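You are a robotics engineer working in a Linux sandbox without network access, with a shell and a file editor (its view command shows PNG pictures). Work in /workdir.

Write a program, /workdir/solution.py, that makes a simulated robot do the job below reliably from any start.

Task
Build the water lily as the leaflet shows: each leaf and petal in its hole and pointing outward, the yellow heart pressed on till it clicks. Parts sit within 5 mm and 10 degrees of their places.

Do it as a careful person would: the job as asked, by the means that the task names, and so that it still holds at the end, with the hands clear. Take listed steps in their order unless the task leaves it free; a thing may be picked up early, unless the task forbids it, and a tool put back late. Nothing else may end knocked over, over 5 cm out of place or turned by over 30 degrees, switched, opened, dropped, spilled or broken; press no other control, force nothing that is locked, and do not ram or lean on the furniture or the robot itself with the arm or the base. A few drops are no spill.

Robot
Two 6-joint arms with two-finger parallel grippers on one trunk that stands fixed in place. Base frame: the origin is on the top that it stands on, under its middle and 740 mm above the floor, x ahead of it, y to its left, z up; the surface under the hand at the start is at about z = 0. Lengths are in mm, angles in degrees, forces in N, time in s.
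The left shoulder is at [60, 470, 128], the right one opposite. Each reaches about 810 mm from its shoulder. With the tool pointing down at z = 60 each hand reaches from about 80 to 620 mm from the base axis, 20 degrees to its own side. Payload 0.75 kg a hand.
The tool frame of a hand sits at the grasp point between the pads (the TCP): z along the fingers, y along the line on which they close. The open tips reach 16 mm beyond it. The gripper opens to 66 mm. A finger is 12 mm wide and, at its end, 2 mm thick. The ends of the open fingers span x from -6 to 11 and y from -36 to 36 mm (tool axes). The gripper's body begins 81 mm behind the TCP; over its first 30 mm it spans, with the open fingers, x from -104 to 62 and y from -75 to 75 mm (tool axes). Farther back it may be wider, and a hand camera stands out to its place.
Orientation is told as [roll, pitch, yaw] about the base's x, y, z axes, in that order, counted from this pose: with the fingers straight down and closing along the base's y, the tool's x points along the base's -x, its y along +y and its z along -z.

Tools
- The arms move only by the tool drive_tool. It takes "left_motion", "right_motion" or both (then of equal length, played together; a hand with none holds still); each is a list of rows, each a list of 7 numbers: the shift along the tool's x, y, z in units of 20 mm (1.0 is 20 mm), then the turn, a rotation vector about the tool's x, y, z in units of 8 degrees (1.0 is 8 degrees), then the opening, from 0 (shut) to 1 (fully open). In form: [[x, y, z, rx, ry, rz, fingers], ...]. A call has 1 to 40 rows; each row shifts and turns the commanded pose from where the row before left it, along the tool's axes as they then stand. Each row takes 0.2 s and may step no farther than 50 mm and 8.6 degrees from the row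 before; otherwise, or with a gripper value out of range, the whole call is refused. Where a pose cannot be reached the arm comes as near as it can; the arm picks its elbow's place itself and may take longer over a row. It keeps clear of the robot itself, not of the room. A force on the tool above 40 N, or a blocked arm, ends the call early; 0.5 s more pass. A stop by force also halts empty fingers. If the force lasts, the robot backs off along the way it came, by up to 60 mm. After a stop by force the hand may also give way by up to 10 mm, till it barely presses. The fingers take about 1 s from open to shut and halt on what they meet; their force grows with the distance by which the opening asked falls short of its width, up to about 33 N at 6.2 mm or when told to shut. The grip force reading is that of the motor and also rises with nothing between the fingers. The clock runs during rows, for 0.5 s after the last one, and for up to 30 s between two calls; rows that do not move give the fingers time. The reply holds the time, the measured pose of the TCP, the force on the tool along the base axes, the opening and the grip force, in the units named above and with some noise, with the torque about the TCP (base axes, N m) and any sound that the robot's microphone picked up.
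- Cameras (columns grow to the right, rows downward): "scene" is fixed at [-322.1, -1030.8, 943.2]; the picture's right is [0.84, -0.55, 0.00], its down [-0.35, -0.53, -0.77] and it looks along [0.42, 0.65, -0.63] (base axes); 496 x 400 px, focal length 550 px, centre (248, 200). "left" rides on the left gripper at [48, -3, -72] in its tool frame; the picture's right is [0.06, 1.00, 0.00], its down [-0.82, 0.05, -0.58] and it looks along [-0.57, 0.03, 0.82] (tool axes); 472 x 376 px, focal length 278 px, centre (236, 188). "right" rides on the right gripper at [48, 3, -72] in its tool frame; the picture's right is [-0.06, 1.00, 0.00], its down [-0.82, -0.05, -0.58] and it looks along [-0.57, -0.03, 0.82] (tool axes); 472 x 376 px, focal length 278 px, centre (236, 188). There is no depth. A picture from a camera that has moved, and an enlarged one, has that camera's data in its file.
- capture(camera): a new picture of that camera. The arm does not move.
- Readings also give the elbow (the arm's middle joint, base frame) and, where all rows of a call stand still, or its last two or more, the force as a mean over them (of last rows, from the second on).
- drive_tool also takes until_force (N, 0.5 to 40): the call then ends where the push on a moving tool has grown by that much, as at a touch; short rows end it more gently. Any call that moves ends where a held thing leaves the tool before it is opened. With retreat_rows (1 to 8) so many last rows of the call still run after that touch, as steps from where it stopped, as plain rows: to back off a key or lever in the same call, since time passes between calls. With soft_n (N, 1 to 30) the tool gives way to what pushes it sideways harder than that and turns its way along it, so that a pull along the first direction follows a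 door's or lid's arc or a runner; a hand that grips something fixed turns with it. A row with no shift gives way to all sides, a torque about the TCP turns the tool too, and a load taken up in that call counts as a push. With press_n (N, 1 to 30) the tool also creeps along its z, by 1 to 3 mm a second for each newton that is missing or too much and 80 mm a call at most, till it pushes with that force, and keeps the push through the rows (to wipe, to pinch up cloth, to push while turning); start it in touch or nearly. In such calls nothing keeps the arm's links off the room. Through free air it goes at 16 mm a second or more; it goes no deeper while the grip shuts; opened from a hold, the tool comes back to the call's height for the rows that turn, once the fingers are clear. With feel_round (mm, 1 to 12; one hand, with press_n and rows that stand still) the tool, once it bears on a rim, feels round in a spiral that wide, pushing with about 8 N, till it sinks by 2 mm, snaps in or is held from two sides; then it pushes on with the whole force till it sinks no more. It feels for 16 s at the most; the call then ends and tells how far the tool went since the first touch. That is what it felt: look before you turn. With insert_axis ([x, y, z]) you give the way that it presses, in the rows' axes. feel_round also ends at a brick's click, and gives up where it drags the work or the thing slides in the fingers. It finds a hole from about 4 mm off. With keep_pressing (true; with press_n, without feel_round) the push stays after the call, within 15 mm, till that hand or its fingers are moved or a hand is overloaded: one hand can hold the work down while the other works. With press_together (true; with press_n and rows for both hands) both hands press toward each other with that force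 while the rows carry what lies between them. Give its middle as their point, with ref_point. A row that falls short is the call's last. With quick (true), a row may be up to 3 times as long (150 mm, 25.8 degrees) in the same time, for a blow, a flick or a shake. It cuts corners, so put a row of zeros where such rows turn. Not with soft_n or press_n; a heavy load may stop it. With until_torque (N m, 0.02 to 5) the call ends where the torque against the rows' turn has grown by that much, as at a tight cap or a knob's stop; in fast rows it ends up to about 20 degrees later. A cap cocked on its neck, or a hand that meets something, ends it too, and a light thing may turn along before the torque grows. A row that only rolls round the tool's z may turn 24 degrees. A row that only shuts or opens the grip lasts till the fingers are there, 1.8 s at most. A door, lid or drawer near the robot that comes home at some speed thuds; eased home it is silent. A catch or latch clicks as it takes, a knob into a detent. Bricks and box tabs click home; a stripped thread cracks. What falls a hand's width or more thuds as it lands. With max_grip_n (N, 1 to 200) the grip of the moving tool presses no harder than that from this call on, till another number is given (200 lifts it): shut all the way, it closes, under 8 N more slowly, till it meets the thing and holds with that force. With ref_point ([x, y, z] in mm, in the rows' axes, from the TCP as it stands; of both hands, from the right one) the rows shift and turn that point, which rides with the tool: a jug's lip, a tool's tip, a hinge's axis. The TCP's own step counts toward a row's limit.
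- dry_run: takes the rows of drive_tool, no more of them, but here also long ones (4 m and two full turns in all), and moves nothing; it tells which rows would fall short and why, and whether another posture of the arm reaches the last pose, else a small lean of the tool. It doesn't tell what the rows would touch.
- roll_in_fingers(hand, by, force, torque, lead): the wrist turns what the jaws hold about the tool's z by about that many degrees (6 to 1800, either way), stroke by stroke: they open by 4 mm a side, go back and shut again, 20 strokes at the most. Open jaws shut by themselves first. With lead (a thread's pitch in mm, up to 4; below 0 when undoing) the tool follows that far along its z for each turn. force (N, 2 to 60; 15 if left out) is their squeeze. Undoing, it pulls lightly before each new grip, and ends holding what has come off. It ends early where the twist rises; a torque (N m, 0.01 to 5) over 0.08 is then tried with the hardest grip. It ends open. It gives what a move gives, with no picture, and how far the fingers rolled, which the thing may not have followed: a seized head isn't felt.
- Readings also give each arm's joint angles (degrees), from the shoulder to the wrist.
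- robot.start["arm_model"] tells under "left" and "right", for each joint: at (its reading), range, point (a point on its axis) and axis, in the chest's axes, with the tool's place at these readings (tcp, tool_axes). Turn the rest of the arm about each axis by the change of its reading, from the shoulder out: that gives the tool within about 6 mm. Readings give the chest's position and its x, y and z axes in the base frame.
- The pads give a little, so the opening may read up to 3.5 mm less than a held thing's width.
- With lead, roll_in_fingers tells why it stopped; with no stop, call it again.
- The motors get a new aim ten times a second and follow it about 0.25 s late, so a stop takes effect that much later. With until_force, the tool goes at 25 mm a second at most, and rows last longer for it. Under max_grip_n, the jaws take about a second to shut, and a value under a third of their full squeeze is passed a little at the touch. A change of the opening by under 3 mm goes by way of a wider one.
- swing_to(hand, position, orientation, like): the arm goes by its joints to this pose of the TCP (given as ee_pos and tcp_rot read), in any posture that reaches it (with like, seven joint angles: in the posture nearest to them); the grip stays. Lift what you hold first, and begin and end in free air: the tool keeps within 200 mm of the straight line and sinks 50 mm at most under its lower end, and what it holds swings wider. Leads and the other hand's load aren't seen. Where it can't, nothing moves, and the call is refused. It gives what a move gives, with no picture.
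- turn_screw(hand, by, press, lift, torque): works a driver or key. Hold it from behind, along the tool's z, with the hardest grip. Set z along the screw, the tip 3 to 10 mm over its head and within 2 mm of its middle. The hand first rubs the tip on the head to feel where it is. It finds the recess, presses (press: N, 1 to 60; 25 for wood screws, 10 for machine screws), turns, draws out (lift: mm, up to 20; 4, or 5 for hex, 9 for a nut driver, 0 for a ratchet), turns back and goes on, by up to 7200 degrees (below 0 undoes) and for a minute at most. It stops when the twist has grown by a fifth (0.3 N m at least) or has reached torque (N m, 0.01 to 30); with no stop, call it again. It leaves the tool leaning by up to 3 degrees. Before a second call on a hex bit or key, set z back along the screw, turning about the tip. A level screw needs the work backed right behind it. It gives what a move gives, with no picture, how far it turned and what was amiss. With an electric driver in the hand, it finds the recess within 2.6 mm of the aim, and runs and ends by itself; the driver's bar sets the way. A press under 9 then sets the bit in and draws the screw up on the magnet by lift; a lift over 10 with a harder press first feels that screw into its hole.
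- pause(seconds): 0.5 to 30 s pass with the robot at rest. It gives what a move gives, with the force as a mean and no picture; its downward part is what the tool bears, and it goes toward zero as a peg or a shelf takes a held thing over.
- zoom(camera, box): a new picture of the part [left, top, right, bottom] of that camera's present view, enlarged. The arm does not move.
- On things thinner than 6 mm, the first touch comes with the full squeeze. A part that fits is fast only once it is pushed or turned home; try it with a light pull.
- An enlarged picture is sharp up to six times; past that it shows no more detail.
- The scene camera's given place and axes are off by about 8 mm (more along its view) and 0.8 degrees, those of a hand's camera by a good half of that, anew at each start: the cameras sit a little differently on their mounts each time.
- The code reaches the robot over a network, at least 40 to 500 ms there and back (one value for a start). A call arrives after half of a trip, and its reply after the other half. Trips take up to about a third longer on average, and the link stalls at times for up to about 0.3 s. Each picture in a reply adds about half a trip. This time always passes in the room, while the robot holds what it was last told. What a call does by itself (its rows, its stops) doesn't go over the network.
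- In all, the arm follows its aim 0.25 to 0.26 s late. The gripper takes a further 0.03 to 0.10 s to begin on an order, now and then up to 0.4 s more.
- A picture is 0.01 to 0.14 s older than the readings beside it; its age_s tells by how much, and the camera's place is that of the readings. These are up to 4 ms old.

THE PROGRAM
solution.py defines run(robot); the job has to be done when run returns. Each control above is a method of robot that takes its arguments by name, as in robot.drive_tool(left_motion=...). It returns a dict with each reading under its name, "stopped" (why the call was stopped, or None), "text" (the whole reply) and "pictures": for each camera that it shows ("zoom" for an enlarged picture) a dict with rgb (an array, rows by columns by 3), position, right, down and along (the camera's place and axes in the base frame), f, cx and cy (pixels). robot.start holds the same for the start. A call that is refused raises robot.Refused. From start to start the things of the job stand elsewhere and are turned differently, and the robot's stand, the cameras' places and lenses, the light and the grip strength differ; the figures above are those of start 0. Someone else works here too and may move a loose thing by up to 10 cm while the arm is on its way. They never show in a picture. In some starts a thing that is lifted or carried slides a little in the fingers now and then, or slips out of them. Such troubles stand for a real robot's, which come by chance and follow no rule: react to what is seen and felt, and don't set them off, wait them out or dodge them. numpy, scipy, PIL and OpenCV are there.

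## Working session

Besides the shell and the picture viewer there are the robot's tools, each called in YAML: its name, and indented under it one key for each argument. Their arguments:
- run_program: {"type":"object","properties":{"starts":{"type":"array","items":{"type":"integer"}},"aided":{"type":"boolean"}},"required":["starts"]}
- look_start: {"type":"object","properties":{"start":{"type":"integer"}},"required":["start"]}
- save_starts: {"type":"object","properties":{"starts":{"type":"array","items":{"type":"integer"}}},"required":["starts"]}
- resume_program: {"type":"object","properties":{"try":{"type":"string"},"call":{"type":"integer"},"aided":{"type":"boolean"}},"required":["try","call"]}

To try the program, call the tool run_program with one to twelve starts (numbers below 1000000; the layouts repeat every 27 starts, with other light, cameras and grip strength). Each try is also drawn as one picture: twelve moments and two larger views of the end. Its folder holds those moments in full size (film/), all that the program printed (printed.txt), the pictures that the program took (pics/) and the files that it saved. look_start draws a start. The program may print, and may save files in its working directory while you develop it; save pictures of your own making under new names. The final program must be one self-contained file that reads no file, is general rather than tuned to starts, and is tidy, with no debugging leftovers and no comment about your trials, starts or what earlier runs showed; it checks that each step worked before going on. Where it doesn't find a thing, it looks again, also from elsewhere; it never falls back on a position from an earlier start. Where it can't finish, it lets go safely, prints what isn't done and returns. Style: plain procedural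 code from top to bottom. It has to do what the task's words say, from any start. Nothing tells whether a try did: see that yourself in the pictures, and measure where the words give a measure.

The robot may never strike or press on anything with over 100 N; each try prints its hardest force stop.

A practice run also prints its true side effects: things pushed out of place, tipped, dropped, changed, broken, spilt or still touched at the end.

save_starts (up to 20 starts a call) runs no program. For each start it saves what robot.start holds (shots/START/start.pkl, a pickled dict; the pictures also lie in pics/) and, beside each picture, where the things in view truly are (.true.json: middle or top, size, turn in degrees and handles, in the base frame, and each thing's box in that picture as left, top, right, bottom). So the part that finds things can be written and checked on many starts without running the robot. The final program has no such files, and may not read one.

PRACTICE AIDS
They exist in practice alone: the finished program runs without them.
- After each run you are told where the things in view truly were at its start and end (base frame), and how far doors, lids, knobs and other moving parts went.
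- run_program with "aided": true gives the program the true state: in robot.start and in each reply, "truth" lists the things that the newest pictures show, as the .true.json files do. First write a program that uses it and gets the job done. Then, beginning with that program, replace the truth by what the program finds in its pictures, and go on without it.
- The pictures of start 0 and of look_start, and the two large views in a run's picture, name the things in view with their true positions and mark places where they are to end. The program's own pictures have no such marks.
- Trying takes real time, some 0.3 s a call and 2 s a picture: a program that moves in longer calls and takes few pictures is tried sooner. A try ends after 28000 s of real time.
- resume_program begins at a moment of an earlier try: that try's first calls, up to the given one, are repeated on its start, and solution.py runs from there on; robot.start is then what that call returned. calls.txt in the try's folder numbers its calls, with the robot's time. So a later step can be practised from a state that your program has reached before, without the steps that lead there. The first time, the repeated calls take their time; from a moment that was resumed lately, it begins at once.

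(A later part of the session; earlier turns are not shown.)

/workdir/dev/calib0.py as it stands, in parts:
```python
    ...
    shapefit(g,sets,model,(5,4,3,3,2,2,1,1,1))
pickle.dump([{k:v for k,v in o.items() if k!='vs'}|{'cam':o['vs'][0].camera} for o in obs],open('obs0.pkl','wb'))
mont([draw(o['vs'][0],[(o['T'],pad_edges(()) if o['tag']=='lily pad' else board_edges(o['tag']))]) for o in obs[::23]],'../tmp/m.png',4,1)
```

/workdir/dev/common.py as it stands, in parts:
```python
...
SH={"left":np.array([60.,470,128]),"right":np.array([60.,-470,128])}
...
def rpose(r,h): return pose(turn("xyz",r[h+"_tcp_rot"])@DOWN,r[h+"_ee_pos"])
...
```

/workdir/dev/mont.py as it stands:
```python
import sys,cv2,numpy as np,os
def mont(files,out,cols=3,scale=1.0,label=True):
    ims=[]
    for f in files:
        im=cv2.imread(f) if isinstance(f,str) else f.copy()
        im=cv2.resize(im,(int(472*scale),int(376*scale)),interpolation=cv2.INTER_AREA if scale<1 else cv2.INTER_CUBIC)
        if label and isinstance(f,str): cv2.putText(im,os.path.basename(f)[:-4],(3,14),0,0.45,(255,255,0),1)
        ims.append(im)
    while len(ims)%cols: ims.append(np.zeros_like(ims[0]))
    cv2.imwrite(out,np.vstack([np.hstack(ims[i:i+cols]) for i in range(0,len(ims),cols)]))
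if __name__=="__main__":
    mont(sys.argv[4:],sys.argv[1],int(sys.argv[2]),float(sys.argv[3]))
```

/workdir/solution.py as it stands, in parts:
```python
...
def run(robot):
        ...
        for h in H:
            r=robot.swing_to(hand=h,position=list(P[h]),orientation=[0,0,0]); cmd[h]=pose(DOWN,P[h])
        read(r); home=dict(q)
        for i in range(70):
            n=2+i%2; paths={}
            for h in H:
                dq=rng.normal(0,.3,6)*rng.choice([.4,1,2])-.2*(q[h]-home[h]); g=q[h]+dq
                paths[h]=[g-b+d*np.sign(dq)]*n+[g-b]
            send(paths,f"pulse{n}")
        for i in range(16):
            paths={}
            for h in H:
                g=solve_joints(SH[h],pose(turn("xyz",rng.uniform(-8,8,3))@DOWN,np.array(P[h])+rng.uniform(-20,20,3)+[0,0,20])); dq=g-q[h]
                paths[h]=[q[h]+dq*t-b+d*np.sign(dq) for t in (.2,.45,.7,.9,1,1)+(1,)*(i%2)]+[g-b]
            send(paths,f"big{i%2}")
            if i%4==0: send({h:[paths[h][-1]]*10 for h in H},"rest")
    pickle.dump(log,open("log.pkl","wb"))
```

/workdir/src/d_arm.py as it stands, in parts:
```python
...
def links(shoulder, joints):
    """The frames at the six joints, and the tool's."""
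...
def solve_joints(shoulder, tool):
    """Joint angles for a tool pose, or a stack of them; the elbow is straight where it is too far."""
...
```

```bash
cd /workdir/dev; cat > sysid.py <<'EOF'
from common import *
im=np.full((4*240,6*310,3),255,np.uint8); row=0
for f in sorted(glob.glob('../runs/008_*/log.pkl')):
  L=pickle.load(open(f,'rb'))
  for h in SH:
    print(f,h)
    Q=np.array([l['q'][h] for l in L]); Q0=np.array([l['q0'][h] for l in L]); C=np.array([l['paths'][h][-2] for l in L]); CE=np.array([l['paths'][h][-1] for l in L]); tag=np.array([l['tag'] for l in L]); half=np.arange(len(L))>=len(L)//2
    for n in (2,3):
      for hf in (0,1):
        out=[]
        for j in range(6):
            m=(tag==f'pulse{n}')&(half==hf); u=(C-Q0)[m,j]; y=(Q-Q0)[m,j]
            r=least_squares(lambda x:x[2]*np.sign(u+x[0])*np.maximum(abs(u+x[0])-x[1],0)-y,[.6*(j in(1,2)),.2,1]); out.append('%.2f %.2f %.2f (%.2f)'%(*r.x,r.fun.std()))
            for a,c in zip(u,y): cv2.circle(im,(int(j*310+155+(a+.6*(j in(1,2)))*100),int(row*240+120-np.clip(c,-1.1,1.1)*100)),2,(255*hf,150*(n==3),255*(1-hf)),-1)
        print(n,hf,' | '.join(out))
    b=np.array([0,.7,.58,0.03,0.05,0])
    for t in ('big0','big1'):
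        m=tag==t; print(t,((Q-CE-b)*np.sign(Q-Q0))[m].mean(0),((Q-CE-b)*np.sign(Q-Q0))[m].std(0),end=' ')
    print('rest',abs(Q-Q0)[tag=='rest'].mean(0))
    F=links(SH[h],Q); ax=np.stack([F[i][:,:3,"xyz".index("zyyxyx"[i])] for i in range(6)],1); arm=F[-1][:,None,:3,3]-np.stack([F[i][:,:3,3] for i in range(6)],1)
    W=np.array([l['r'][h+'_wrist_force'] for l in L]); M=np.array([l['r'][h+'_wrist_torque'] for l in L])
    tau=(np.cross(ax,arm/1000)*W[:,None]).sum(-1)+(ax*M[:,None]).sum(-1)
    print('K',np.array([np.polyfit(np.radians(Q-CE)[~half,j],tau[~half,j],1)[0] for j in range(6)]))
    row+=1
cv2.imwrite('../tmp/m.png',im)
O=pickle.load(open('obs0.pkl','rb'))
for s in (7,13,20):
  for h in SH:
    oo=[o for o in O if o['s']==s and o['h']==h]; Q=np.array([solve_joints(SH[h],rpose(o['r'],h)) for o in oo]); CE=np.array([solve_joints(SH[h],o['cmd']) for o in oo])
    F=links(SH[h],Q); ax=np.stack([F[i][:,:3,"xyz".index("zyyxyx"[i])] for i in range(6)],1); arm=F[-1][:,None,:3,3]-np.stack([F[i][:,:3,3] for i in range(6)],1)
    W=np.array([l['r'][h+'_mean force'] for l in oo]); M=np.array([l['r'][h+'_wrist_torque'] for l in oo])
    tau=(np.cross(ax,arm/1000)*W[:,None]).sum(-1)+(ax*M[:,None]).sum(-1)
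    print('K',np.array([np.linalg.lstsq(np.c_[np.radians(Q-CE)[:,j],np.ones(len(Q)),np.cross(ax,arm)[:,j,2]],tau[:,j],rcond=None)[0][0] for j in range(6)]))
EOF
python3 sysid.py | tr -s ' '
```

```text
../runs/008_start17/log.pkl left
2 0 0.01 0.31 1.14 (0.10) | 1.00 0.69 0.92 (0.12) | 0.78 0.36 0.79 (0.24) | -0.02 0.18 1.01 (0.08) | -0.07 0.26 1.51 (0.22) | -0.02 0.27 0.87 (0.13)
2 1 -0.08 0.11 0.70 (0.17) | 0.53 0.49 1.03 (0.18) | 0.46 0.47 0.89 (0.13) | 0.00 0.13 0.93 (0.10) | 0.06 0.22 1.09 (0.18) | -0.01 0.20 1.00 (0.21)
3 0 -0.01 0.25 1.07 (0.11) | 1.13 0.44 0.67 (0.08) | 0.78 0.51 1.00 (0.22) | -0.00 0.17 1.02 (0.10) | -0.14 0.12 0.89 (0.19) | -0.02 0.37 1.03 (0.12)
3 1 -0.06 0.20 0.89 (0.17) | 0.44 0.44 1.00 (0.16) | 0.53 0.43 0.88 (0.16) | -0.02 0.17 0.99 (0.10) | 0.02 0.17 1.06 (0.16) | -0.04 0.29 0.96 (0.18)
big0 [-0.11 -0.1 -0.06 -0.02 -0.02 -0.1 ] [0.19 0.32 0.27 0.17 0.24 0.22] big1 [ 0.06 -0.06 -0.07 0.05 0.01 0.09] [0.17 0.29 0.24 0.15 0.24 0.19] rest [0.03 0.03 0.04 0.05 0.07 0.04]
K [ 9.1 11.38 20.45 7.63 33.5 1.32]
../runs/008_start17/log.pkl right
2 0 0.04 0.16 0.81 (0.12) | 0.62 0.33 0.69 (0.14) | 0.49 0.46 0.83 (0.15) | 0.06 0.17 1.03 (0.12) | 0.03 0.18 1.03 (0.13) | -0.01 0.21 0.70 (0.17)
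2 1 0.02 0.32 1.09 (0.10) | 1.34 0.67 0.78 (0.17) | 0.63 0.15 0.68 (0.42) | 0.06 0.15 0.90 (0.09) | -0.12 0.18 1.16 (0.33) | -0.01 0.36 0.92 (0.12)
3 0 0.05 0.27 1.01 (0.12) | 0.63 0.38 0.90 (0.15) | 0.51 0.55 1.07 (0.13) | 0.05 0.18 1.05 (0.10) | -0.01 0.09 0.88 (0.13) | 0.02 0.31 1.01 (0.16)
3 1 0.03 0.26 1.03 (0.08) | 3.63 2.32 0.61 (0.11) | 0.70 0.27 0.87 (0.44) | 0.06 0.18 0.96 (0.09) | -0.20 0.03 0.94 (0.31) | 0.04 0.32 0.97 (0.12)
big0 [-0.06 -0.01 -0.14 0. -0.08 -0. ] [0.14 0.51 0.36 0.15 0.32 0.16] big1 [ 0.01 -0.21 0.02 0.04 0. 0.03] [0.1 0.51 0.44 0.11 0.26 0.16] rest [0.02 0.05 0.09 0.02 0.07 0.02]
K [13.52 2.71 43.78 7.77 7.5 0.12]
../runs/008_start5/log.pkl left
2 0 -0.05 0.29 1.04 (0.10) | 1.12 0.71 0.90 (0.06) | 0.47 0.35 0.83 (0.15) | 0.00 0.16 1.06 (0.08) | 0.09 0.21 1.20 (0.14) | 0.01 0.30 0.88 (0.12)
2 1 -0.01 0.24 0.95 (0.13) | 0.42 0.30 0.80 (0.12) | 0.48 0.45 1.08 (0.13) | 0.03 0.15 0.86 (0.08) | 0.12 0.22 1.04 (0.12) | -0.04 0.28 0.93 (0.17)
3 0 -0.01 0.29 1.06 (0.07) | 1.07 0.86 1.04 (0.08) | 0.50 0.30 0.82 (0.22) | -0.05 0.15 0.96 (0.09) | 0.12 0.26 1.16 (0.16) | 0.04 0.27 0.87 (0.13)
3 1 -0.04 0.24 1.00 (0.10) | 0.42 0.30 0.95 (0.10) | 0.51 0.40 1.00 (0.13) | 0.03 0.18 1.02 (0.11) | 0.07 0.17 0.98 (0.16) | -0.03 0.27 0.94 (0.17)
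big0 [-0.06 -0.01 -0.01 -0.02 -0.02 -0.15] [0.14 0.39 0.22 0.12 0.29 0.2 ] big1 [ 0.03 -0.04 0.1 0. 0.11 -0.02] [0.15 0.36 0.27 0.12 0.24 0.24] rest [0.02 0.04 0.04 0.02 0.06 0.04]
K [-9.61 0.67 16.28 -0.79 49.65 4.62]
../runs/008_start5/log.pkl right
2 0 0.02 0.29 0.92 (0.13) | 0.51 0.41 1.02 (0.12) | 0.57 0.48 0.99 (0.12) | -0.01 0.10 0.91 (0.11) | 0.04 0.13 0.95 (0.14) | -0.03 0.28 0.95 (0.21)
2 1 -0.02 0.31 1.11 (0.07) | 1.30 0.85 1.13 (0.08) | 0.56 0.49 1.11 (0.26) | 0.02 0.15 0.90 (0.07) | 0.02 0.20 1.36 (0.20) | -0.08 0.20 0.76 (0.13)
3 0 -0.02 0.27 1.00 (0.15) | 0.49 0.38 1.02 (0.10) | 0.56 0.43 1.00 (0.11) | -0.02 0.15 0.90 (0.12) | 0.08 0.13 0.99 (0.13) | -0.04 0.25 0.96 (0.18)
3 1 -0.03 0.30 1.15 (0.09) | 2.19 0.86 0.45 (0.07) | 0.50 0.35 0.84 (0.34) | 0.07 0.14 0.89 (0.10) | 0.08 0.04 0.84 (0.24) | -0.03 0.22 0.92 (0.12)
big0 [ 0.02 -0.24 -0.32 0.02 -0.14 0.1 ] [0.07 0.88 1.58 0.09 0.85 0.14] big1 [-0.04 -0.19 -0.01 0.02 -0.06 0.08] [0.08 0.66 0.42 0.18 0.25 0.16] rest [0.02 0.06 0.09 0.05 0.08 0.05]
K [18.91 8.27 51.15 -5.62 8.09 1.48]
K [ 14.51 -1.29 86.57 -3.46 -84.61 3.62]
K [12.08 -0.93 96.56 -6.35 30.1 4.14]
K [ 7.42 -0.76 89.92 2.89 -44.94 3.07]
K [ 18.06 10.18 88.13 -10.72 51.19 3.36]
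K [ 1.21 1.03 77.29 1.17 3.57 2.76]
K [ 11.37 -3.26 87.37 6.15 -53.4 3.82]
```

View /workdir/tmp/m.png

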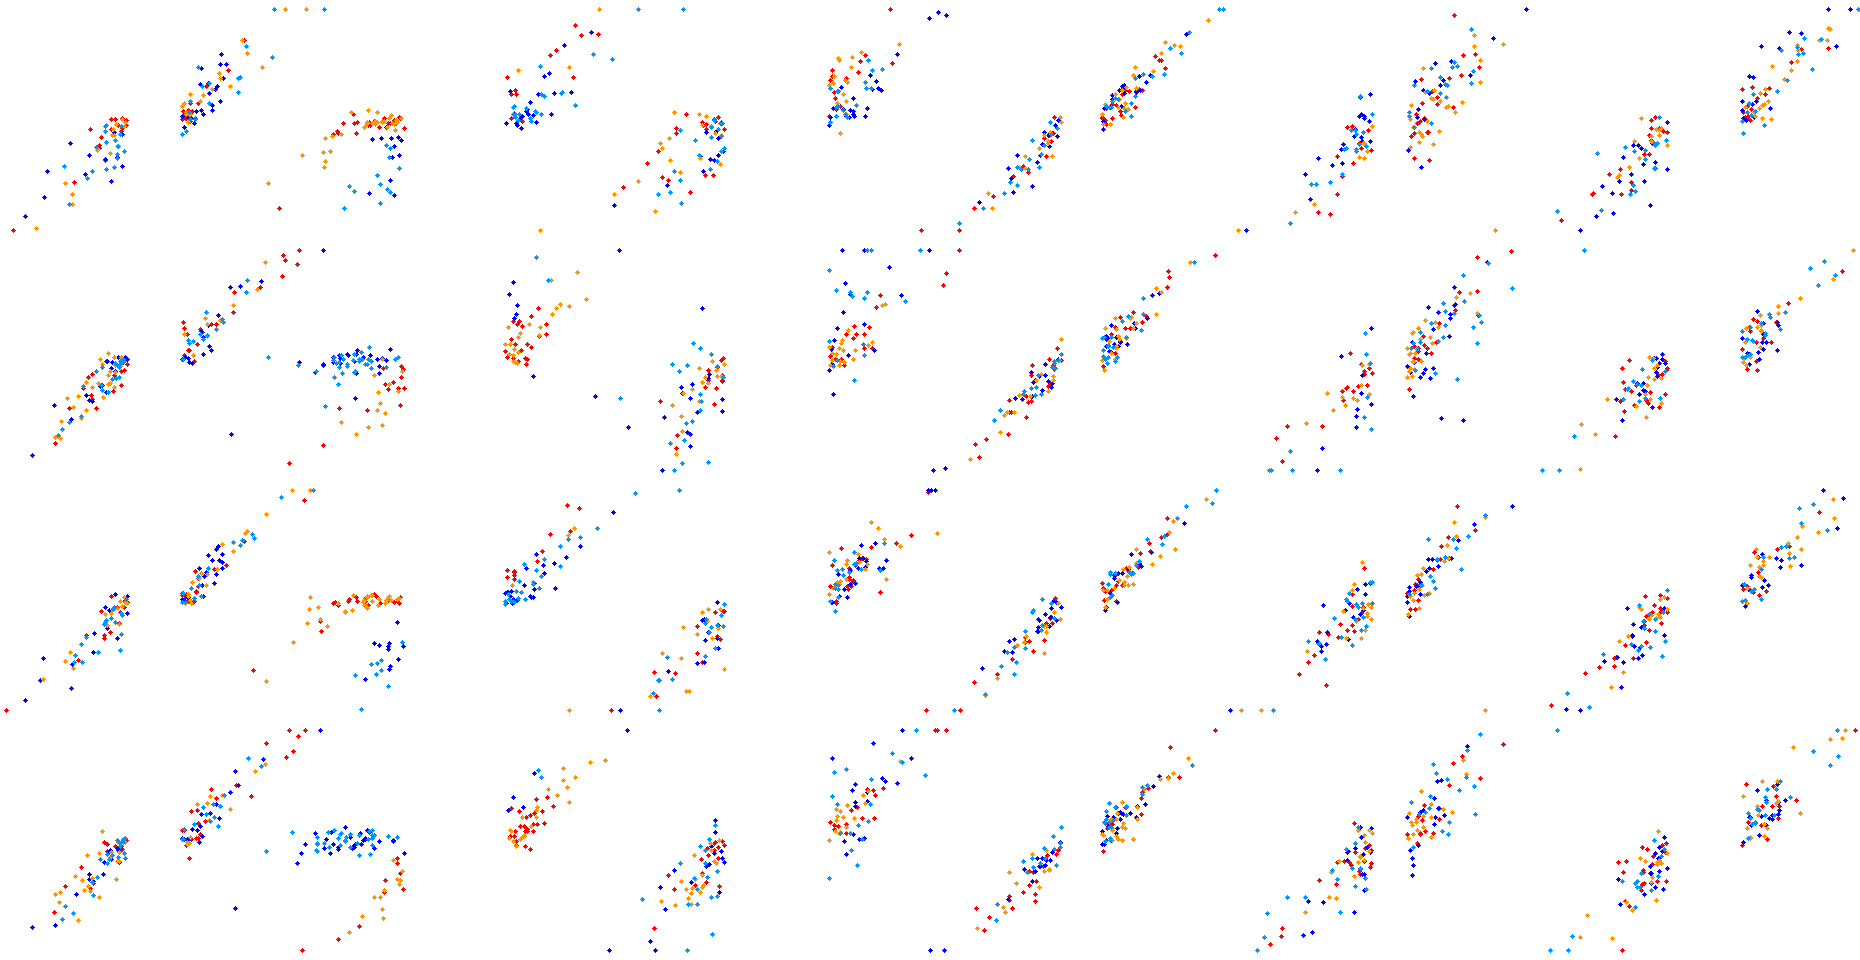

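```bash
cd /workdir; ls; ls src dev runs; wc src/*; cat src/a_base.py src/b_models.py
```

```text
dev
pics
runs
shots
solution.py
src
start0
tmp
dev:
calib0.py
calib1.py
common.py
fingerfit.py
fit_large.pkl
fit_leaf.pkl
fit_small.pkl
genblades.py
kin0.py
mont.py
obs0.pkl
padfit0.pkl
padfit0.py
partfit0.py
rect.py
shapefit.py
sysid.py

runs:
002_start1
004_start0
005_start3
006_start3
007_start13
007_start20
007_start7
008_start17
008_start5

src:
a_base.py
b_models.py
c_vision.py
d_arm.py
   93   299  2592 src/a_base.py
  191  1329  9695 src/b_models.py
  153  1067  8237 src/c_vision.py
   52   411  2850 src/d_arm.py
  489  3106 23374 total
"""Builds the water lily: three leaves, five large petals, five small petals, then the heart.

Things are found by fitting their edges to the pictures. Lengths are in mm, angles in degrees,
and poses are 4 x 4 matrices in the base frame unless a name says otherwise.
"""
from functools import lru_cache
from types import SimpleNamespace as Record

import cv2
import numpy as np
from scipy.optimize import least_squares
from scipy.spatial.transform import Rotation

# ---------------------------------------------------------------- geometry

UP = np.array([0.0, 0.0, 1.0])


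def turn(axes, degrees):
    return Rotation.from_euler(axes, degrees, degrees=True).as_matrix()


def pose(rotation=np.eye(3), place=(0, 0, 0)):
    """One pose, or a stack of them."""
    out = np.zeros(np.broadcast_shapes(np.shape(rotation)[:-2], np.shape(place)[:-1]) + (4, 4))
    out[..., :3, :3], out[..., :3, 3], out[..., 3, 3] = rotation, place, 1
    return out


def shift(x, y, z):
    return pose(place=(x, y, z))


def inverse(frame):
    return np.linalg.inv(frame)


def moved(frame, points):
    """Points of a frame, or of a stack of frames, in the parent's axes."""
    points = np.asarray(points, float)
    if points.ndim == 1:
        return frame[..., :3, :3] @ points + frame[..., :3, 3]
    return points @ np.swapaxes(frame[..., :3, :3], -1, -2) + frame[..., None, :3, 3]


def from_step(step):
    return pose(cv2.Rodrigues(np.radians(step[3:]))[0], step[:3])


def to_step(frame):
    """Shift and rotation vector of a pose."""
    spin = Rotation.from_matrix(frame[..., :3, :3]).as_rotvec(degrees=True)
    return np.concatenate([frame[..., :3, 3], spin], -1)


def length(vectors):
    return np.linalg.norm(vectors, axis=-1)


def unit(vectors):
    return vectors / (length(vectors)[..., None] + 1e-12)


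def angle(a, b):
    return np.degrees(np.arccos(np.clip((unit(a) * unit(b)).sum(-1), -1, 1)))


def aligning(a, b):
    """The smallest rotation that takes direction a to direction b."""
    return Rotation.align_vectors([b], [a])[0].as_matrix()


def heading(vector):
    return np.degrees(np.arctan2(vector[..., 1], vector[..., 0]))


def flat_pose(x, y, yaw):
    return pose(turn("z", yaw), (x, y, 0))


def flattened(frame):
    return flat_pose(*frame[:2, 3], heading(frame[:3, 0]))


def ring(radius, z, count):
    around = np.arange(count) * 2 * np.pi / count
    return np.c_[radius * np.cos(around), radius * np.sin(around), np.full(count, float(z))]


def grid(*axes):
    return np.stack(np.meshgrid(*axes, indexing="ij"), -1).reshape(-1, len(axes)).astype(float)


# ---------------------------------------------------------------- the shapes of the kit
# A leaf's or petal's frame lies where its peg meets its block: z up the block, y along the blade.
# The heart's frame lies in the middle of its foot, the pad's and a board's on the table.

BLOCK_HALF, BLOCK_HEIGHT, BEVEL = 6.1, 14.2, 1.2
PEG_HALF, PEG_LENGTH, PEG_TAPER = 4.3, 13.5, 1.9
# Height of the blade's plane over the frame's origin, its slope, and half of its outline.
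#BLADES
BLADES = {
    "leaf": (1.68, 5.4, [
        (1.4, 58.4), (3.4, 56.3), (5.2, 53.9), (7.0, 51.5), (8.8, 49.1), (10.5, 46.7), (12.0, 44.1),
        (13.4, 41.4), (14.6, 38.7), (15.6, 35.9), (16.4, 33.0), (16.8, 30.1), (16.7, 27.1), (16.0, 24.2),
        (14.7, 21.5), (13.0, 19.0), (11.1, 16.7), (9.2, 14.4), (7.2, 12.2), (5.5, 9.8)]),
    "large petal": (5.33, 25.7, [
        (1.5, 58.1), (4.4, 57.3), (7.2, 56.1), (9.8, 54.6), (12.3, 52.9), (14.7, 51.1), (17.0, 49.1),
        (19.0, 46.9), (20.7, 44.3), (21.9, 41.6), (22.5, 38.6), (22.7, 35.6), (22.2, 32.6), (21.3, 29.7),
        (20.1, 27.0), (18.5, 24.4), (16.8, 21.9), (15.0, 19.5), (12.9, 17.3), (10.8, 15.1), (8.6, 13.0),
        (6.5, 10.8)]),
    "small petal": (3.18, 48.4, [
        (1.5, 49.1), (4.3, 48.1), (7.0, 46.7), (9.5, 45.0), (11.8, 43.1), (14.0, 41.0), (15.7, 38.5),
        (16.9, 35.8), (17.4, 32.8), (17.4, 29.8), (16.7, 26.9), (15.5, 24.1), (14.1, 21.4), (12.4, 18.9),
        (10.5, 16.6), (8.5, 14.4), (6.4, 12.2)]),
}
#END
HEART_STEM = [(8.2, 0.0), (8.8, 0.8), (8.8, 17.0)]
HEART_HEAD = [(9.0, 17.0), (13.2, 20.0), (13.2, 30.0), (9.0, 35.0)]
PAD_RADIUS, PAD_TOP, TIER_RADIUS, TIER_TOP, PIN_RADIUS, PIN_TOP = 79.0, 20.0, 38.0, 33.0, 3.9, 45.0
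# The leaflet's steps in order: kind, then radius, height and directions of its places on the pad.
STEPS = [("leaf", 66.0, PAD_TOP, (0, 144, 216)),
         ("large petal", 50.0, PAD_TOP, (36, 108, 180, 252, 324)),
         ("small petal", 26.5, TIER_TOP, (0, 72, 144, 216, 288)),
         ("heart", 0.0, TIER_TOP, (0,))]
SEATS = [(kind, pose(turn("z", direction - 90)) @ shift(0, radius, z))
         for kind, radius, z, directions in STEPS for direction in directions]
BOARD_HALF, BOARD_TOP, SOCKET_HALF, SOCKET_TOP = np.array([120.0, 110.0]), 8.0, 12.8, 23.0
SOCKETS = {"petal board": [(-80, -90), (0, -90), (80, -90), (-40, 25), (40, 25)],
           "leaf board": [(x, y) for x in (-90, -30, 30, 90) for y in (-90, 20)]}


def line_edges(lines, count):
    """Edge points, tangents and weights along straight lines given by their ends."""
    lines = np.array(lines, float)
    run = lines[:, 1] - lines[:, 0]
    points = lines[:, None, 0] + run[:, None] * ((np.arange(count) + 0.7) / (count + 0.4))[:, None]
    return points.reshape(-1, 3), np.repeat(unit(run), count, 0), np.ones(len(lines) * count)


def ring_edges(radius, z, count):
    points = ring(radius, z, count)
    return points, np.c_[-points[:, 1], points[:, 0], np.zeros(count)] / radius, np.ones(count)


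def rectangle(frame, half_x, half_y):
    corners = moved(frame, np.array([[1, 1, 0], [-1, 1, 0], [-1, -1, 0], [1, -1, 0]]) * [half_x, half_y, 0])
    return list(zip(corners, np.roll(corners, 1, 0)))


def joined(*edge_sets):
    return tuple(np.concatenate(column) for column in zip(*edge_sets))


def only(edges, keep, weight=1.0):
    return edges[0][keep], edges[1][keep], edges[2][keep] * weight


def behind_box(points, eye, low, high):
    """Whether a box lies between each point and the eye."""
    way = eye - points + 1e-9
    a, b = (low - points) / way, (high - points) / way
    return np.maximum(np.minimum(a, b).max(1), 0) < np.maximum(a, b).min(1)


def behind_drum(points, eye, radius, top):
    """Whether an upright drum round the origin lies between each point and the eye."""
    way = (eye - points)[:, :2]
    last = np.maximum(top - points[:, 2], 0) / np.maximum(eye[2] - points[:, 2], 1)
    nearest = np.clip(-(points[:, :2] * way).sum(1) / (way * way + 1e-9).sum(1), 0, last)
    return (last > 0) & (length(points[:, :2] + nearest[:, None] * way) < radius)


@lru_cache
def cube_edges():
    """Points on a unit cube's edges, with the edge's direction and its two faces' normals."""
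    axes = np.eye(3)
    rows = [(t * axes[i] + a * axes[i - 1] + b * axes[i - 2], axes[i], a * axes[i - 1], b * axes[i - 2])
            for i in range(3) for a in (-1, 1) for b in (-1, 1) for t in (-0.75, -0.25, 0.25, 0.75)]
    return [np.array(column) for column in zip(*rows)]


def box_edges(low, high, bevel, eye):
    """A bevelled box's edges as the eye sees them; those of its outline count most."""
    points, tangents, face_a, face_b = cube_edges()
    points = (low + high) / 2 + points * ((high - low) / 2 - bevel)
    sight = unit(eye - points)
    a, b = (sight * face_a).sum(1), (sight * face_b).sum(1)
    outline = (a > 0) != (b > 0)
    out = np.where(outline[:, None], abs(b)[:, None] * face_a + abs(a)[:, None] * face_b, face_a + face_b)
    edges = points + bevel * unit(out), tangents, np.where(outline, 1.0, 0.5)
    return only(edges, outline | (np.minimum(a, b) > 0.15))


@lru_cache
def blade(kind):
    """The blade's frame and its outline, flat in that frame and in the part's frame."""
    height, slope, half = BLADES[kind]
    frame = pose(turn("x", slope), (0, 0, height))
    flat = np.vstack([np.array(half)[::-1] * [-1, 1], half])
    outline = moved(frame, np.c_[flat, np.zeros(len(flat))])
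    return Record(frame=frame, half=np.array(half)[::-1], outline=outline, tangents=unit(np.gradient(outline, axis=0)))


def petal_edges(kind, eye):
    """The edges of a leaf or petal that can be seen from the eye."""
    sheet = blade(kind)
    low, high = np.array([-BLOCK_HALF, -BLOCK_HALF, 0]), np.array([BLOCK_HALF, BLOCK_HALF, BLOCK_HEIGHT])
    peg_low, peg_high = np.array([-PEG_HALF, -PEG_HALF, PEG_TAPER - PEG_LENGTH]), np.array([PEG_HALF, PEG_HALF, 0])
    peg = box_edges(peg_low, peg_high, 0.1, eye)
    solid = joined(box_edges(low, high, BEVEL, eye), only(peg, ~behind_box(peg[0], eye, low - 0.3, high + 0.3), 0.8))
    points = (solid[0] - sheet.frame[:3, 3]) @ sheet.frame[:3, :3]
    seen_from = (eye - sheet.frame[:3, 3]) @ sheet.frame[:3, :3]
    share = points[:, 2] / (points[:, 2] - seen_from[2] + 1e-9)
    cross = points + share[:, None] * (seen_from - points)
    covered = (share > 0) & (abs(cross[:, 0]) < np.interp(cross[:, 1], *sheet.half.T[::-1], left=0, right=0))
    rim = sheet.outline, sheet.tangents, np.ones(len(sheet.outline))
    free = ~behind_box(rim[0], eye, low - 0.3, high + 0.3) & ~behind_box(rim[0], eye, peg_low, peg_high)
    return joined(only(solid, ~covered), only(rim, free, min(1, 0.4 + 2 * abs(unit(seen_from)[2]))))


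@lru_cache
def heart_bodies():
    return [np.vstack([ring(radius, z, 40) for radius, z in profile]) for profile in (HEART_STEM, HEART_HEAD)]


def heart_edges(eye):
    """The heart's outline as the eye sees it, and the near side of its head's upper rim."""
    sight = unit(eye - [0, 0, 20])
    across = unit(np.cross(sight, [0.01, 0.013, 1]))
    axes = np.array([across, np.cross(sight, across)]).T

    def flat(points):
        return np.float32(100 * (points - eye) @ axes / ((eye - points) @ sight)[:, None])

    loops = [body[cv2.convexHull(flat(body), returnPoints=False)[:, 0]] for body in heart_bodies()]
    rim = ring_edges(*HEART_HEAD[2], 36)
    found = [only(rim, (rim[0][:, :2] @ sight[:2] > 3) & (sight[2] > 0), 0.4)]
    for loop, other in zip(loops, loops[::-1]):
        loop = np.vstack([loop, loop[:1]])
        run = np.r_[0, np.cumsum(length(np.diff(loop @ axes, axis=0)))]
        at = np.arange(0.5, run[-1] - 0.5, 1.7)
        before, after = (np.stack([np.interp(at + d, run, axis) for axis in loop.T], 1) for d in (-0.4, 0.4))
        free = [cv2.pointPolygonTest(flat(other), point.tolist(), True) < -0.3 for point in flat(after)]
        found.append(only(((before + after) / 2, unit(after - before), np.ones(len(at))), np.array(free)))
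    return joined(*found)


def part_edges(kind):
    return heart_edges if kind == "heart" else lambda eye: petal_edges(kind, eye)


def pad_edges(filled):
    """The pad's edges, without the holes that are filled."""
    holes = [line for seat, (kind, frame) in enumerate(SEATS) if kind != "heart" and seat not in filled
             for line in rectangle(frame, 4.68, 4.68)]
    fixed = [line_edges(holes, 4)] if holes else []

    def edges(eye):
        found = list(fixed)
        for radius, z, side, weight in ((PAD_RADIUS, 0.3, 1, 0.4), (PAD_RADIUS - 0.1, PAD_TOP - 1.4, -1, 0.6),
                                        (TIER_RADIUS, PAD_TOP, 1, 0.2), (TIER_RADIUS - 0.1, TIER_TOP - 1.4, 0, 0.3)):
            rim = ring_edges(radius, z, 90)
            facing = (unit(eye - rim[0])[:, :2] * rim[0][:, :2]).sum(1) / radius
            found.append(only(rim, (side * facing >= 0) & (facing > -0.7), weight))
        found = joined(*found)
        covered = behind_drum(found[0], eye, TIER_RADIUS - 0.5, TIER_TOP - 0.5)
        return only(found, ~covered & ~behind_drum(found[0], eye, PIN_RADIUS + 0.5, PIN_TOP))
    return edges


def board_edges(name):
    """A board's outline and the tops of its sockets."""
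    tops = line_edges([line for x, y in SOCKETS[name]
                       for line in rectangle(shift(x, y, SOCKET_TOP), SOCKET_HALF, SOCKET_HALF)], 3)
    rim = line_edges(rectangle(shift(0, 0, BOARD_TOP), *BOARD_HALF), 16)
    outward = np.sign(rim[0]) * (abs(rim[0]) > np.r_[BOARD_HALF - 0.1, 99])

    def edges(eye):
        facing = ((eye - rim[0]) * outward).sum(1) > 0
        return joined(tops, (rim[0] - np.outer(facing, BOARD_TOP * UP), rim[1], np.where(facing, 0.5, 1)))
    return edges
```

```bash
cd /workdir; cat src/c_vision.py src/d_arm.py dev/common.py
```

```text
# ---------------------------------------------------------------- fitting edges to pictures

OPPONENTS = np.float32([[1.5, -1.5, 0], [0.5, 0.5, -1], [0.25, 0.25, 0.25]])


def make_view(picture, camera):
    """A picture, its camera's pose, and how strongly its colour changes in each direction."""
    rgb = cv2.GaussianBlur(picture["rgb"].astype(np.float32), (0, 0), 0.8)
    colours = cv2.transform(rgb, OPPONENTS)
    gain = 20 / (cv2.GaussianBlur(rgb.mean(2), (0, 0), 5)[..., None] + 40)
    dx, dy = cv2.Sobel(colours, -1, 1, 0) * gain, cv2.Sobel(colours, -1, 0, 1) * gain
    change = np.dstack([(dx * dx).sum(2), (dx * dy).sum(2), (dy * dy).sum(2)])
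    centre = np.array([picture["cx"], picture["cy"]]) - 0.5
    return Record(rgb=rgb, change=change, f=picture["f"], centre=centre, camera=camera,
                  hidden=np.zeros(rgb.shape[:2], np.uint8))


def pixels(view, points):
    local = moved(inverse(view.camera), points)
    return local[..., :2] / np.maximum(local[..., 2:], 1) * view.f + view.centre


def on_plane(view, pixel, z):
    """Where the rays through pixels meet a level plane."""
    flat = (np.asarray(pixel) - view.centre) / view.f
    ray = np.concatenate([flat, np.ones_like(flat[..., :1])], -1) @ view.camera[:3, :3].T
    return view.camera[:3, 3] + ray * (z - view.camera[2, 3]) / np.minimum(ray[..., 2:], -1e-3)


def in_sight(view, pixel):
    height, width = view.hidden.shape
    col, row = np.rint(pixel[..., 0]).astype(int), np.rint(pixel[..., 1]).astype(int)
    inside = (col > 2) & (col < width - 3) & (row > 2) & (row < height - 3)
    return inside & (view.hidden[row * inside, col * inside] == 0)


def hide(view, points, margin):
    """Marks what a convex body covers in the view, and a margin in mm round it."""
    local = moved(inverse(view.camera), points)
    ahead = local[:, 2] > 4
    if ahead.sum() > 2:
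        hull = cv2.convexHull(pixels(view, points[ahead]).round().astype(np.int32))
        cv2.fillConvexPoly(view.hidden, hull, 1)
        cv2.polylines(view.hidden, [hull], True, 1, 1 + int(2 * margin * view.f / local[:, 2].max()))


def strength_across(change, nx, ny):
    across = change[..., 0] * nx * nx + 2 * change[..., 1] * nx * ny + change[..., 2] * ny * ny
    along = change[..., 0] + change[..., 2] - across
    return np.sqrt(np.maximum(across - 2 * along, 0))


def match_edges(view, frame, edges, reach):
    """For each model edge point in sight, the offset to the best picture edge within reach (mm)."""
    relative = inverse(view.camera) @ frame
    points, tangents, weights = edges(-relative[:3, 3] @ relative[:3, :3])
    local = moved(relative, points)
    pixel = local[:, :2] / np.maximum(local[:, 2:], 1) * view.f + view.centre
    keep = in_sight(view, pixel) & (local[:, 2] > 20)
    if keep.sum() < 3:
        return None
    points, local, pixel, weights = points[keep], local[keep], pixel[keep], weights[keep]
    along = tangents[keep] @ relative[:3, :3].T
    flat = local[:, :2] / local[:, 2:]
    along = along[:, :2] - flat * along[:, 2:]
    weights = weights * np.minimum(1.5 * length(along), 1)
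    normal = unit(along[:, ::-1] * [1, -1])
    scale = view.f / np.median(local[:, 2])
    span = max(reach * scale, 2.0)
    steps = np.linspace(-span, span, 2 * int(np.clip(span, 4, 30)) + 1)
    probe = (pixel[:, None] + steps[:, None] * normal[:, None]).astype(np.float32)
    change = cv2.remap(view.change, probe, None, cv2.INTER_LINEAR)
    strength = strength_across(change, normal[:, :1], normal[:, 1:])
    before, middle, after = strength[:, :-2], strength[:, 1:-1], strength[:, 2:]
    peaks = (middle >= before) & (middle > after) & (cv2.remap(view.hidden, probe, None, 0)[:, 1:-1] == 0)
    best = np.arange(len(pixel)), (peaks * middle / (middle + 8) * (1 - 0.5 * (steps[1:-1] / span) ** 2)).argmax(1)
    bend = np.minimum(before[best] + after[best] - 2 * middle[best], -1e-6)
    offset = steps[best[1] + 1] + (steps[1] - steps[0]) * np.clip((before[best] - after[best]) / bend / 2, -0.5, 0.5)
    sure = peaks[best] * middle[best] ** 2 / (middle[best] ** 2 + 6)
    push = np.c_[normal, -(normal * flat).sum(1)] * (view.f / scale / local[:, 2:]) @ relative[:3, :3]
    return Record(offset=offset / scale, slope=np.c_[push, np.radians(np.cross(points, push))],
                  weight=weights, sure=sure, span=span / scale, pixel=1 / scale)


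def fit_edges(views, frame, edges, reaches, prior=None, slack=(30, 30, 30, 30, 30, 30)):
    """Moves a pose till its edges lie on the pictures' edges, held to a prior pose by the slack.

    Gives the pose, the share of the edges in sight that were met, their amount, and how firmly
    the pictures fix each direction.
    """
    prior = frame if prior is None else prior
    hold = np.diag(1 / np.square(np.array(slack, float))) if np.ndim(slack) == 1 else slack
    met = amount = 0.0
    firmness = np.zeros((6, 6))
    for reach in reaches:
        firmness, pull = np.zeros((6, 6)), np.zeros(6)
        met = amount = 0.0
        for view in views:
            match = match_edges(view, frame, edges, reach)
            if match:
                trust = match.weight * match.sure / (1 + (match.offset / (0.3 * match.span)) ** 2)
                weighted = match.slope.T * trust / (0.5 * match.span) ** 2
                firmness += weighted @ match.slope
                pull += weighted @ match.offset
                near = np.exp(-0.5 * (match.offset / max(0.25, match.pixel)) ** 2)
                met += (match.weight * match.sure * near).sum()
                amount += match.weight.sum()
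        gap = inverse(frame) @ prior
        back = np.r_[gap[:3, 3], np.degrees(cv2.Rodrigues(gap[:3, :3])[0][:, 0])]
        frame = frame @ from_step(np.linalg.solve(firmness + hold, pull + hold @ back))
    return Record(pose=frame, share=met / max(amount, 1e-6), amount=amount, firmness=firmness)


def slide_over(view, points, tangents, weights, cell, reach, spots=None, colour=None):
    """Slides many guesses (edge points in the base frame) over the view by up to reach (mm).

    Spots are points that should show the colour. Gives each guess's best score and its shift.
    """
    depth = np.median(moved(inverse(view.camera), points[:, 0])[:, 2])
    size = max(cell * view.f / depth, 1.0)
    radius = int(reach * view.f / depth / size) + 1
    layers = []
    for direction in np.arange(8) * np.pi / 8:
        strength = strength_across(view.change, float(np.cos(direction)), float(np.sin(direction))) ** 2
        layers.append(cv2.dilate(strength / (strength + 25), np.ones((int(size) | 1,) * 2)))
    layers.append(layers[0] if colour is None else colour)
    planes = []
    for layer in layers:
        layer = np.where(view.hidden, np.float32(0.25), layer)
        small = cv2.resize(layer, None, fx=1 / size, fy=1 / size, interpolation=cv2.INTER_AREA)
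        small = np.maximum(small, 0.6 * cv2.dilate(small, np.ones((3, 3))))
        planes.append(np.pad(small * 100, 2 * radius + 1, constant_values=25).astype(np.uint8))
    windows = np.lib.stride_tricks.sliding_window_view(np.array(planes), (2 * radius + 1,) * 2, (1, 2))
    pixel = pixels(view, points)
    layer = np.rint(heading(pixels(view, points + tangents) - pixel) / 22.5 + 4).astype(int) % 8
    weights = weights / weights.sum(1, keepdims=True)
    if spots is not None:
        pixel = np.concatenate([pixel, pixels(view, spots)], 1)
        layer = np.c_[layer, np.full(spots.shape[:2], 8)]
        weights = np.c_[weights, np.full(spots.shape[:2], 0.5 / spots.shape[1])]
    index = np.rint((pixel + 0.5) / size - 0.5).astype(int) + radius + 1
    index = np.clip(index, 0, [windows.shape[2] - 1, windows.shape[1] - 1])
    scores, places = [], []
    for first in range(0, len(pixel), 40):
        some = slice(first, first + 40)
        cut = windows[layer[some], index[some, :, 1], index[some, :, 0]]
        total = (np.float32(weights[some, None]) @ cut.reshape(*cut.shape[:2], -1).astype(np.float32))[:, 0]
        scores.append(total.max(1) / 100)
        places.append(total.argmax(1))
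    row, col = np.divmod(np.concatenate(places), 2 * radius + 1)
    return np.concatenate(scores), (np.c_[col, row] - radius) * size * depth / view.f @ view.camera[:3, :2].T


# ---------------------------------------------------------------- the arms
# Six joint angles: waist, shoulder, elbow, forearm roll, wrist pitch, wrist roll, all counted as
# the right arm counts them.

UPPER_ARM, FOREARM, HAND = np.array([59.55, 0.0, 300.0]), 300.0, 199.8
JOINT_LOW, JOINT_HIGH = np.array([-175, -104, 12, -175, -105, -175]), np.array([175, 70, 178, 175, 126, 175])
DOWN = np.diag([-1.0, 1.0, -1.0])
FINGER_TIP = np.array([4.1, 0.0, 16.1])


def finger_edges(opening):
    """The outline of both fingers as their own camera sees it, in the tool frame."""
    lines = np.array([[(9.0, 1.57, 16.14), (16.2, 18.06, -20.4)], [(-0.84, -0.14, 16.14), (-20.0, 5.24, -36.0)],
                      [(9.0, -0.14, 16.14), (-0.84, -0.14, 16.14)]]) + [0, opening / 2, 0]
    return line_edges(np.vstack([lines, lines * [1, -1, 1]]), 12)


def hide_fingers(view, tool, opening):
    tip = [(9, -0.1, 16.2), (9, 1.6, 16.2), (-0.8, -0.1, 16.2), (19.2, 25.1, -36), (19.2, 5.2, -36),
           (-27, 6.8, -55), (-27, 30, -55)]
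    root = [(25, 6, -42), (25, 45, -42), (19, 6, -34), (19, 45, -34), (-30, 7, -62), (-30, 45, -62),
            (25, 7, -66), (25, 45, -66)]
    for side in (-1, 1):
        for body in (tip, root):
            hide(view, moved(tool, (np.array(body) + [0, opening / 2, 0]) * [1, side, 1]), 0.5)


def links(shoulder, joints):
    """The frames at the six joints, and the tool's."""
    joints = np.asarray(joints, float)
    frames, frame = [], pose(place=shoulder)
    for i, (axis, offset) in enumerate(zip("zyyxyx", ((0, 0, 0),) * 2 + (UPPER_ARM, (FOREARM, 0, 0)) + ((0, 0, 0),) * 2)):
        frame = frame @ pose(turn(axis, joints[..., i, None] - 90 * (i == 2)).reshape(joints.shape[:-1] + (3, 3)), offset)
        frames.append(frame)
    return frames + [frame @ pose(turn("y", 90), (HAND, 0, 0))]


def solve_joints(shoulder, tool):
    """Joint angles for a tool pose, or a stack of them; the elbow is straight where it is too far."""
    wrist = tool[..., :3, 3] - HAND * tool[..., :3, 2] - shoulder
    far, upper = length(wrist), length(UPPER_ARM)
    crook = 90 - heading(UPPER_ARM[[0, 2]])
    bend = np.degrees(np.arccos(np.clip((far ** 2 - upper ** 2 - FOREARM ** 2) / (2 * upper * FOREARM), -1, 1)))
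    lift = np.degrees(np.arccos(np.clip((far ** 2 + upper ** 2 - FOREARM ** 2) / (2 * upper * far), -1, 1)))
    first = np.stack([heading(wrist), angle(wrist, UP) - lift - crook, bend + crook], -1)
    forearm = turn("ZY", np.stack([first[..., 0], first[..., 1] + first[..., 2] - 90], -1))
    rest = np.swapaxes(forearm, -1, -2) @ tool[..., :3, :3] @ turn("y", -90)
    last = [np.arctan2(rest[..., 1, 0], -rest[..., 2, 0]), np.arccos(np.clip(rest[..., 0, 0], -1, 1)),
            np.arctan2(rest[..., 0, 1], rest[..., 0, 2])]
    return np.concatenate([first, np.degrees(np.stack(last, -1))], -1)


import os
os.environ["OMP_NUM_THREADS"]=os.environ["OPENBLAS_NUM_THREADS"]="1"
import glob,pickle,sys,time,json
for _f in sorted(glob.glob('/workdir/src/[a-y]_*.py')): exec(compile(open(_f).read(),_f,'exec'))
from mont import mont
np.set_printoptions(precision=2,suppress=True,linewidth=200)
def cam_of(p):
    u,_,v=np.linalg.svd(np.array([p["right"],p["down"],p["along"]],float).T); return pose(u@v,p["position"])
def draw(view,items,scale=1):
    im=cv2.resize(np.clip(view.rgb[...,::-1],0,255).astype(np.uint8),None,fx=scale,fy=scale)
    cs,_=cv2.findContours(cv2.resize(view.hidden,None,fx=scale,fy=scale),cv2.RETR_LIST,cv2.CHAIN_APPROX_SIMPLE); cv2.drawContours(im,cs,-1,(0,160,255),1)
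    for (T,e),col in zip(items,[(255,0,0),(0,0,255),(255,255,0)]*20):
        P=e(moved(inverse(T),view.camera[:3,3]))[0] if callable(e) else e
        for u in (pixels(view,moved(T,P))+.5)*scale-.5: cv2.circle(im,(int(round(u[0])),int(round(u[1]))),1,col,-1)
    return im
SH={"left":np.array([60.,470,128]),"right":np.array([60.,-470,128])}
def qof(r,h): return np.delete(r[h+"_joint angles"],2)*([-1,1,1,-1,1,-1] if h=="left" else 1)
def rpose(r,h): return pose(turn("xyz",r[h+"_tcp_rot"])@DOWN,r[h+"_ee_pos"])
def mountfit(p,r,h):
    v=make_view(p,np.eye(4)); X=inverse(rpose(r,h))@cam_of(p); best=None; e=finger_edges(r[h+"_opening"])
    for dz in range(-12,13,4):
        T=shift(0,0,dz)@inverse(X); P,D,w=only(e,e[0][:,2]>-5)
        sc,sh=slide_over(v,moved(T,P)[None],(D@T[:3,:3].T)[None],w[None],1,14)
        f=fit_edges([v],shift(*sh[0])@T,lambda _:e,(3,3,2,2,1,1,.5),inverse(X),(5,5,5,.3,.3,.3))
        if best is None or f.share>best.share: best=f
    return inverse(best.pose)
```

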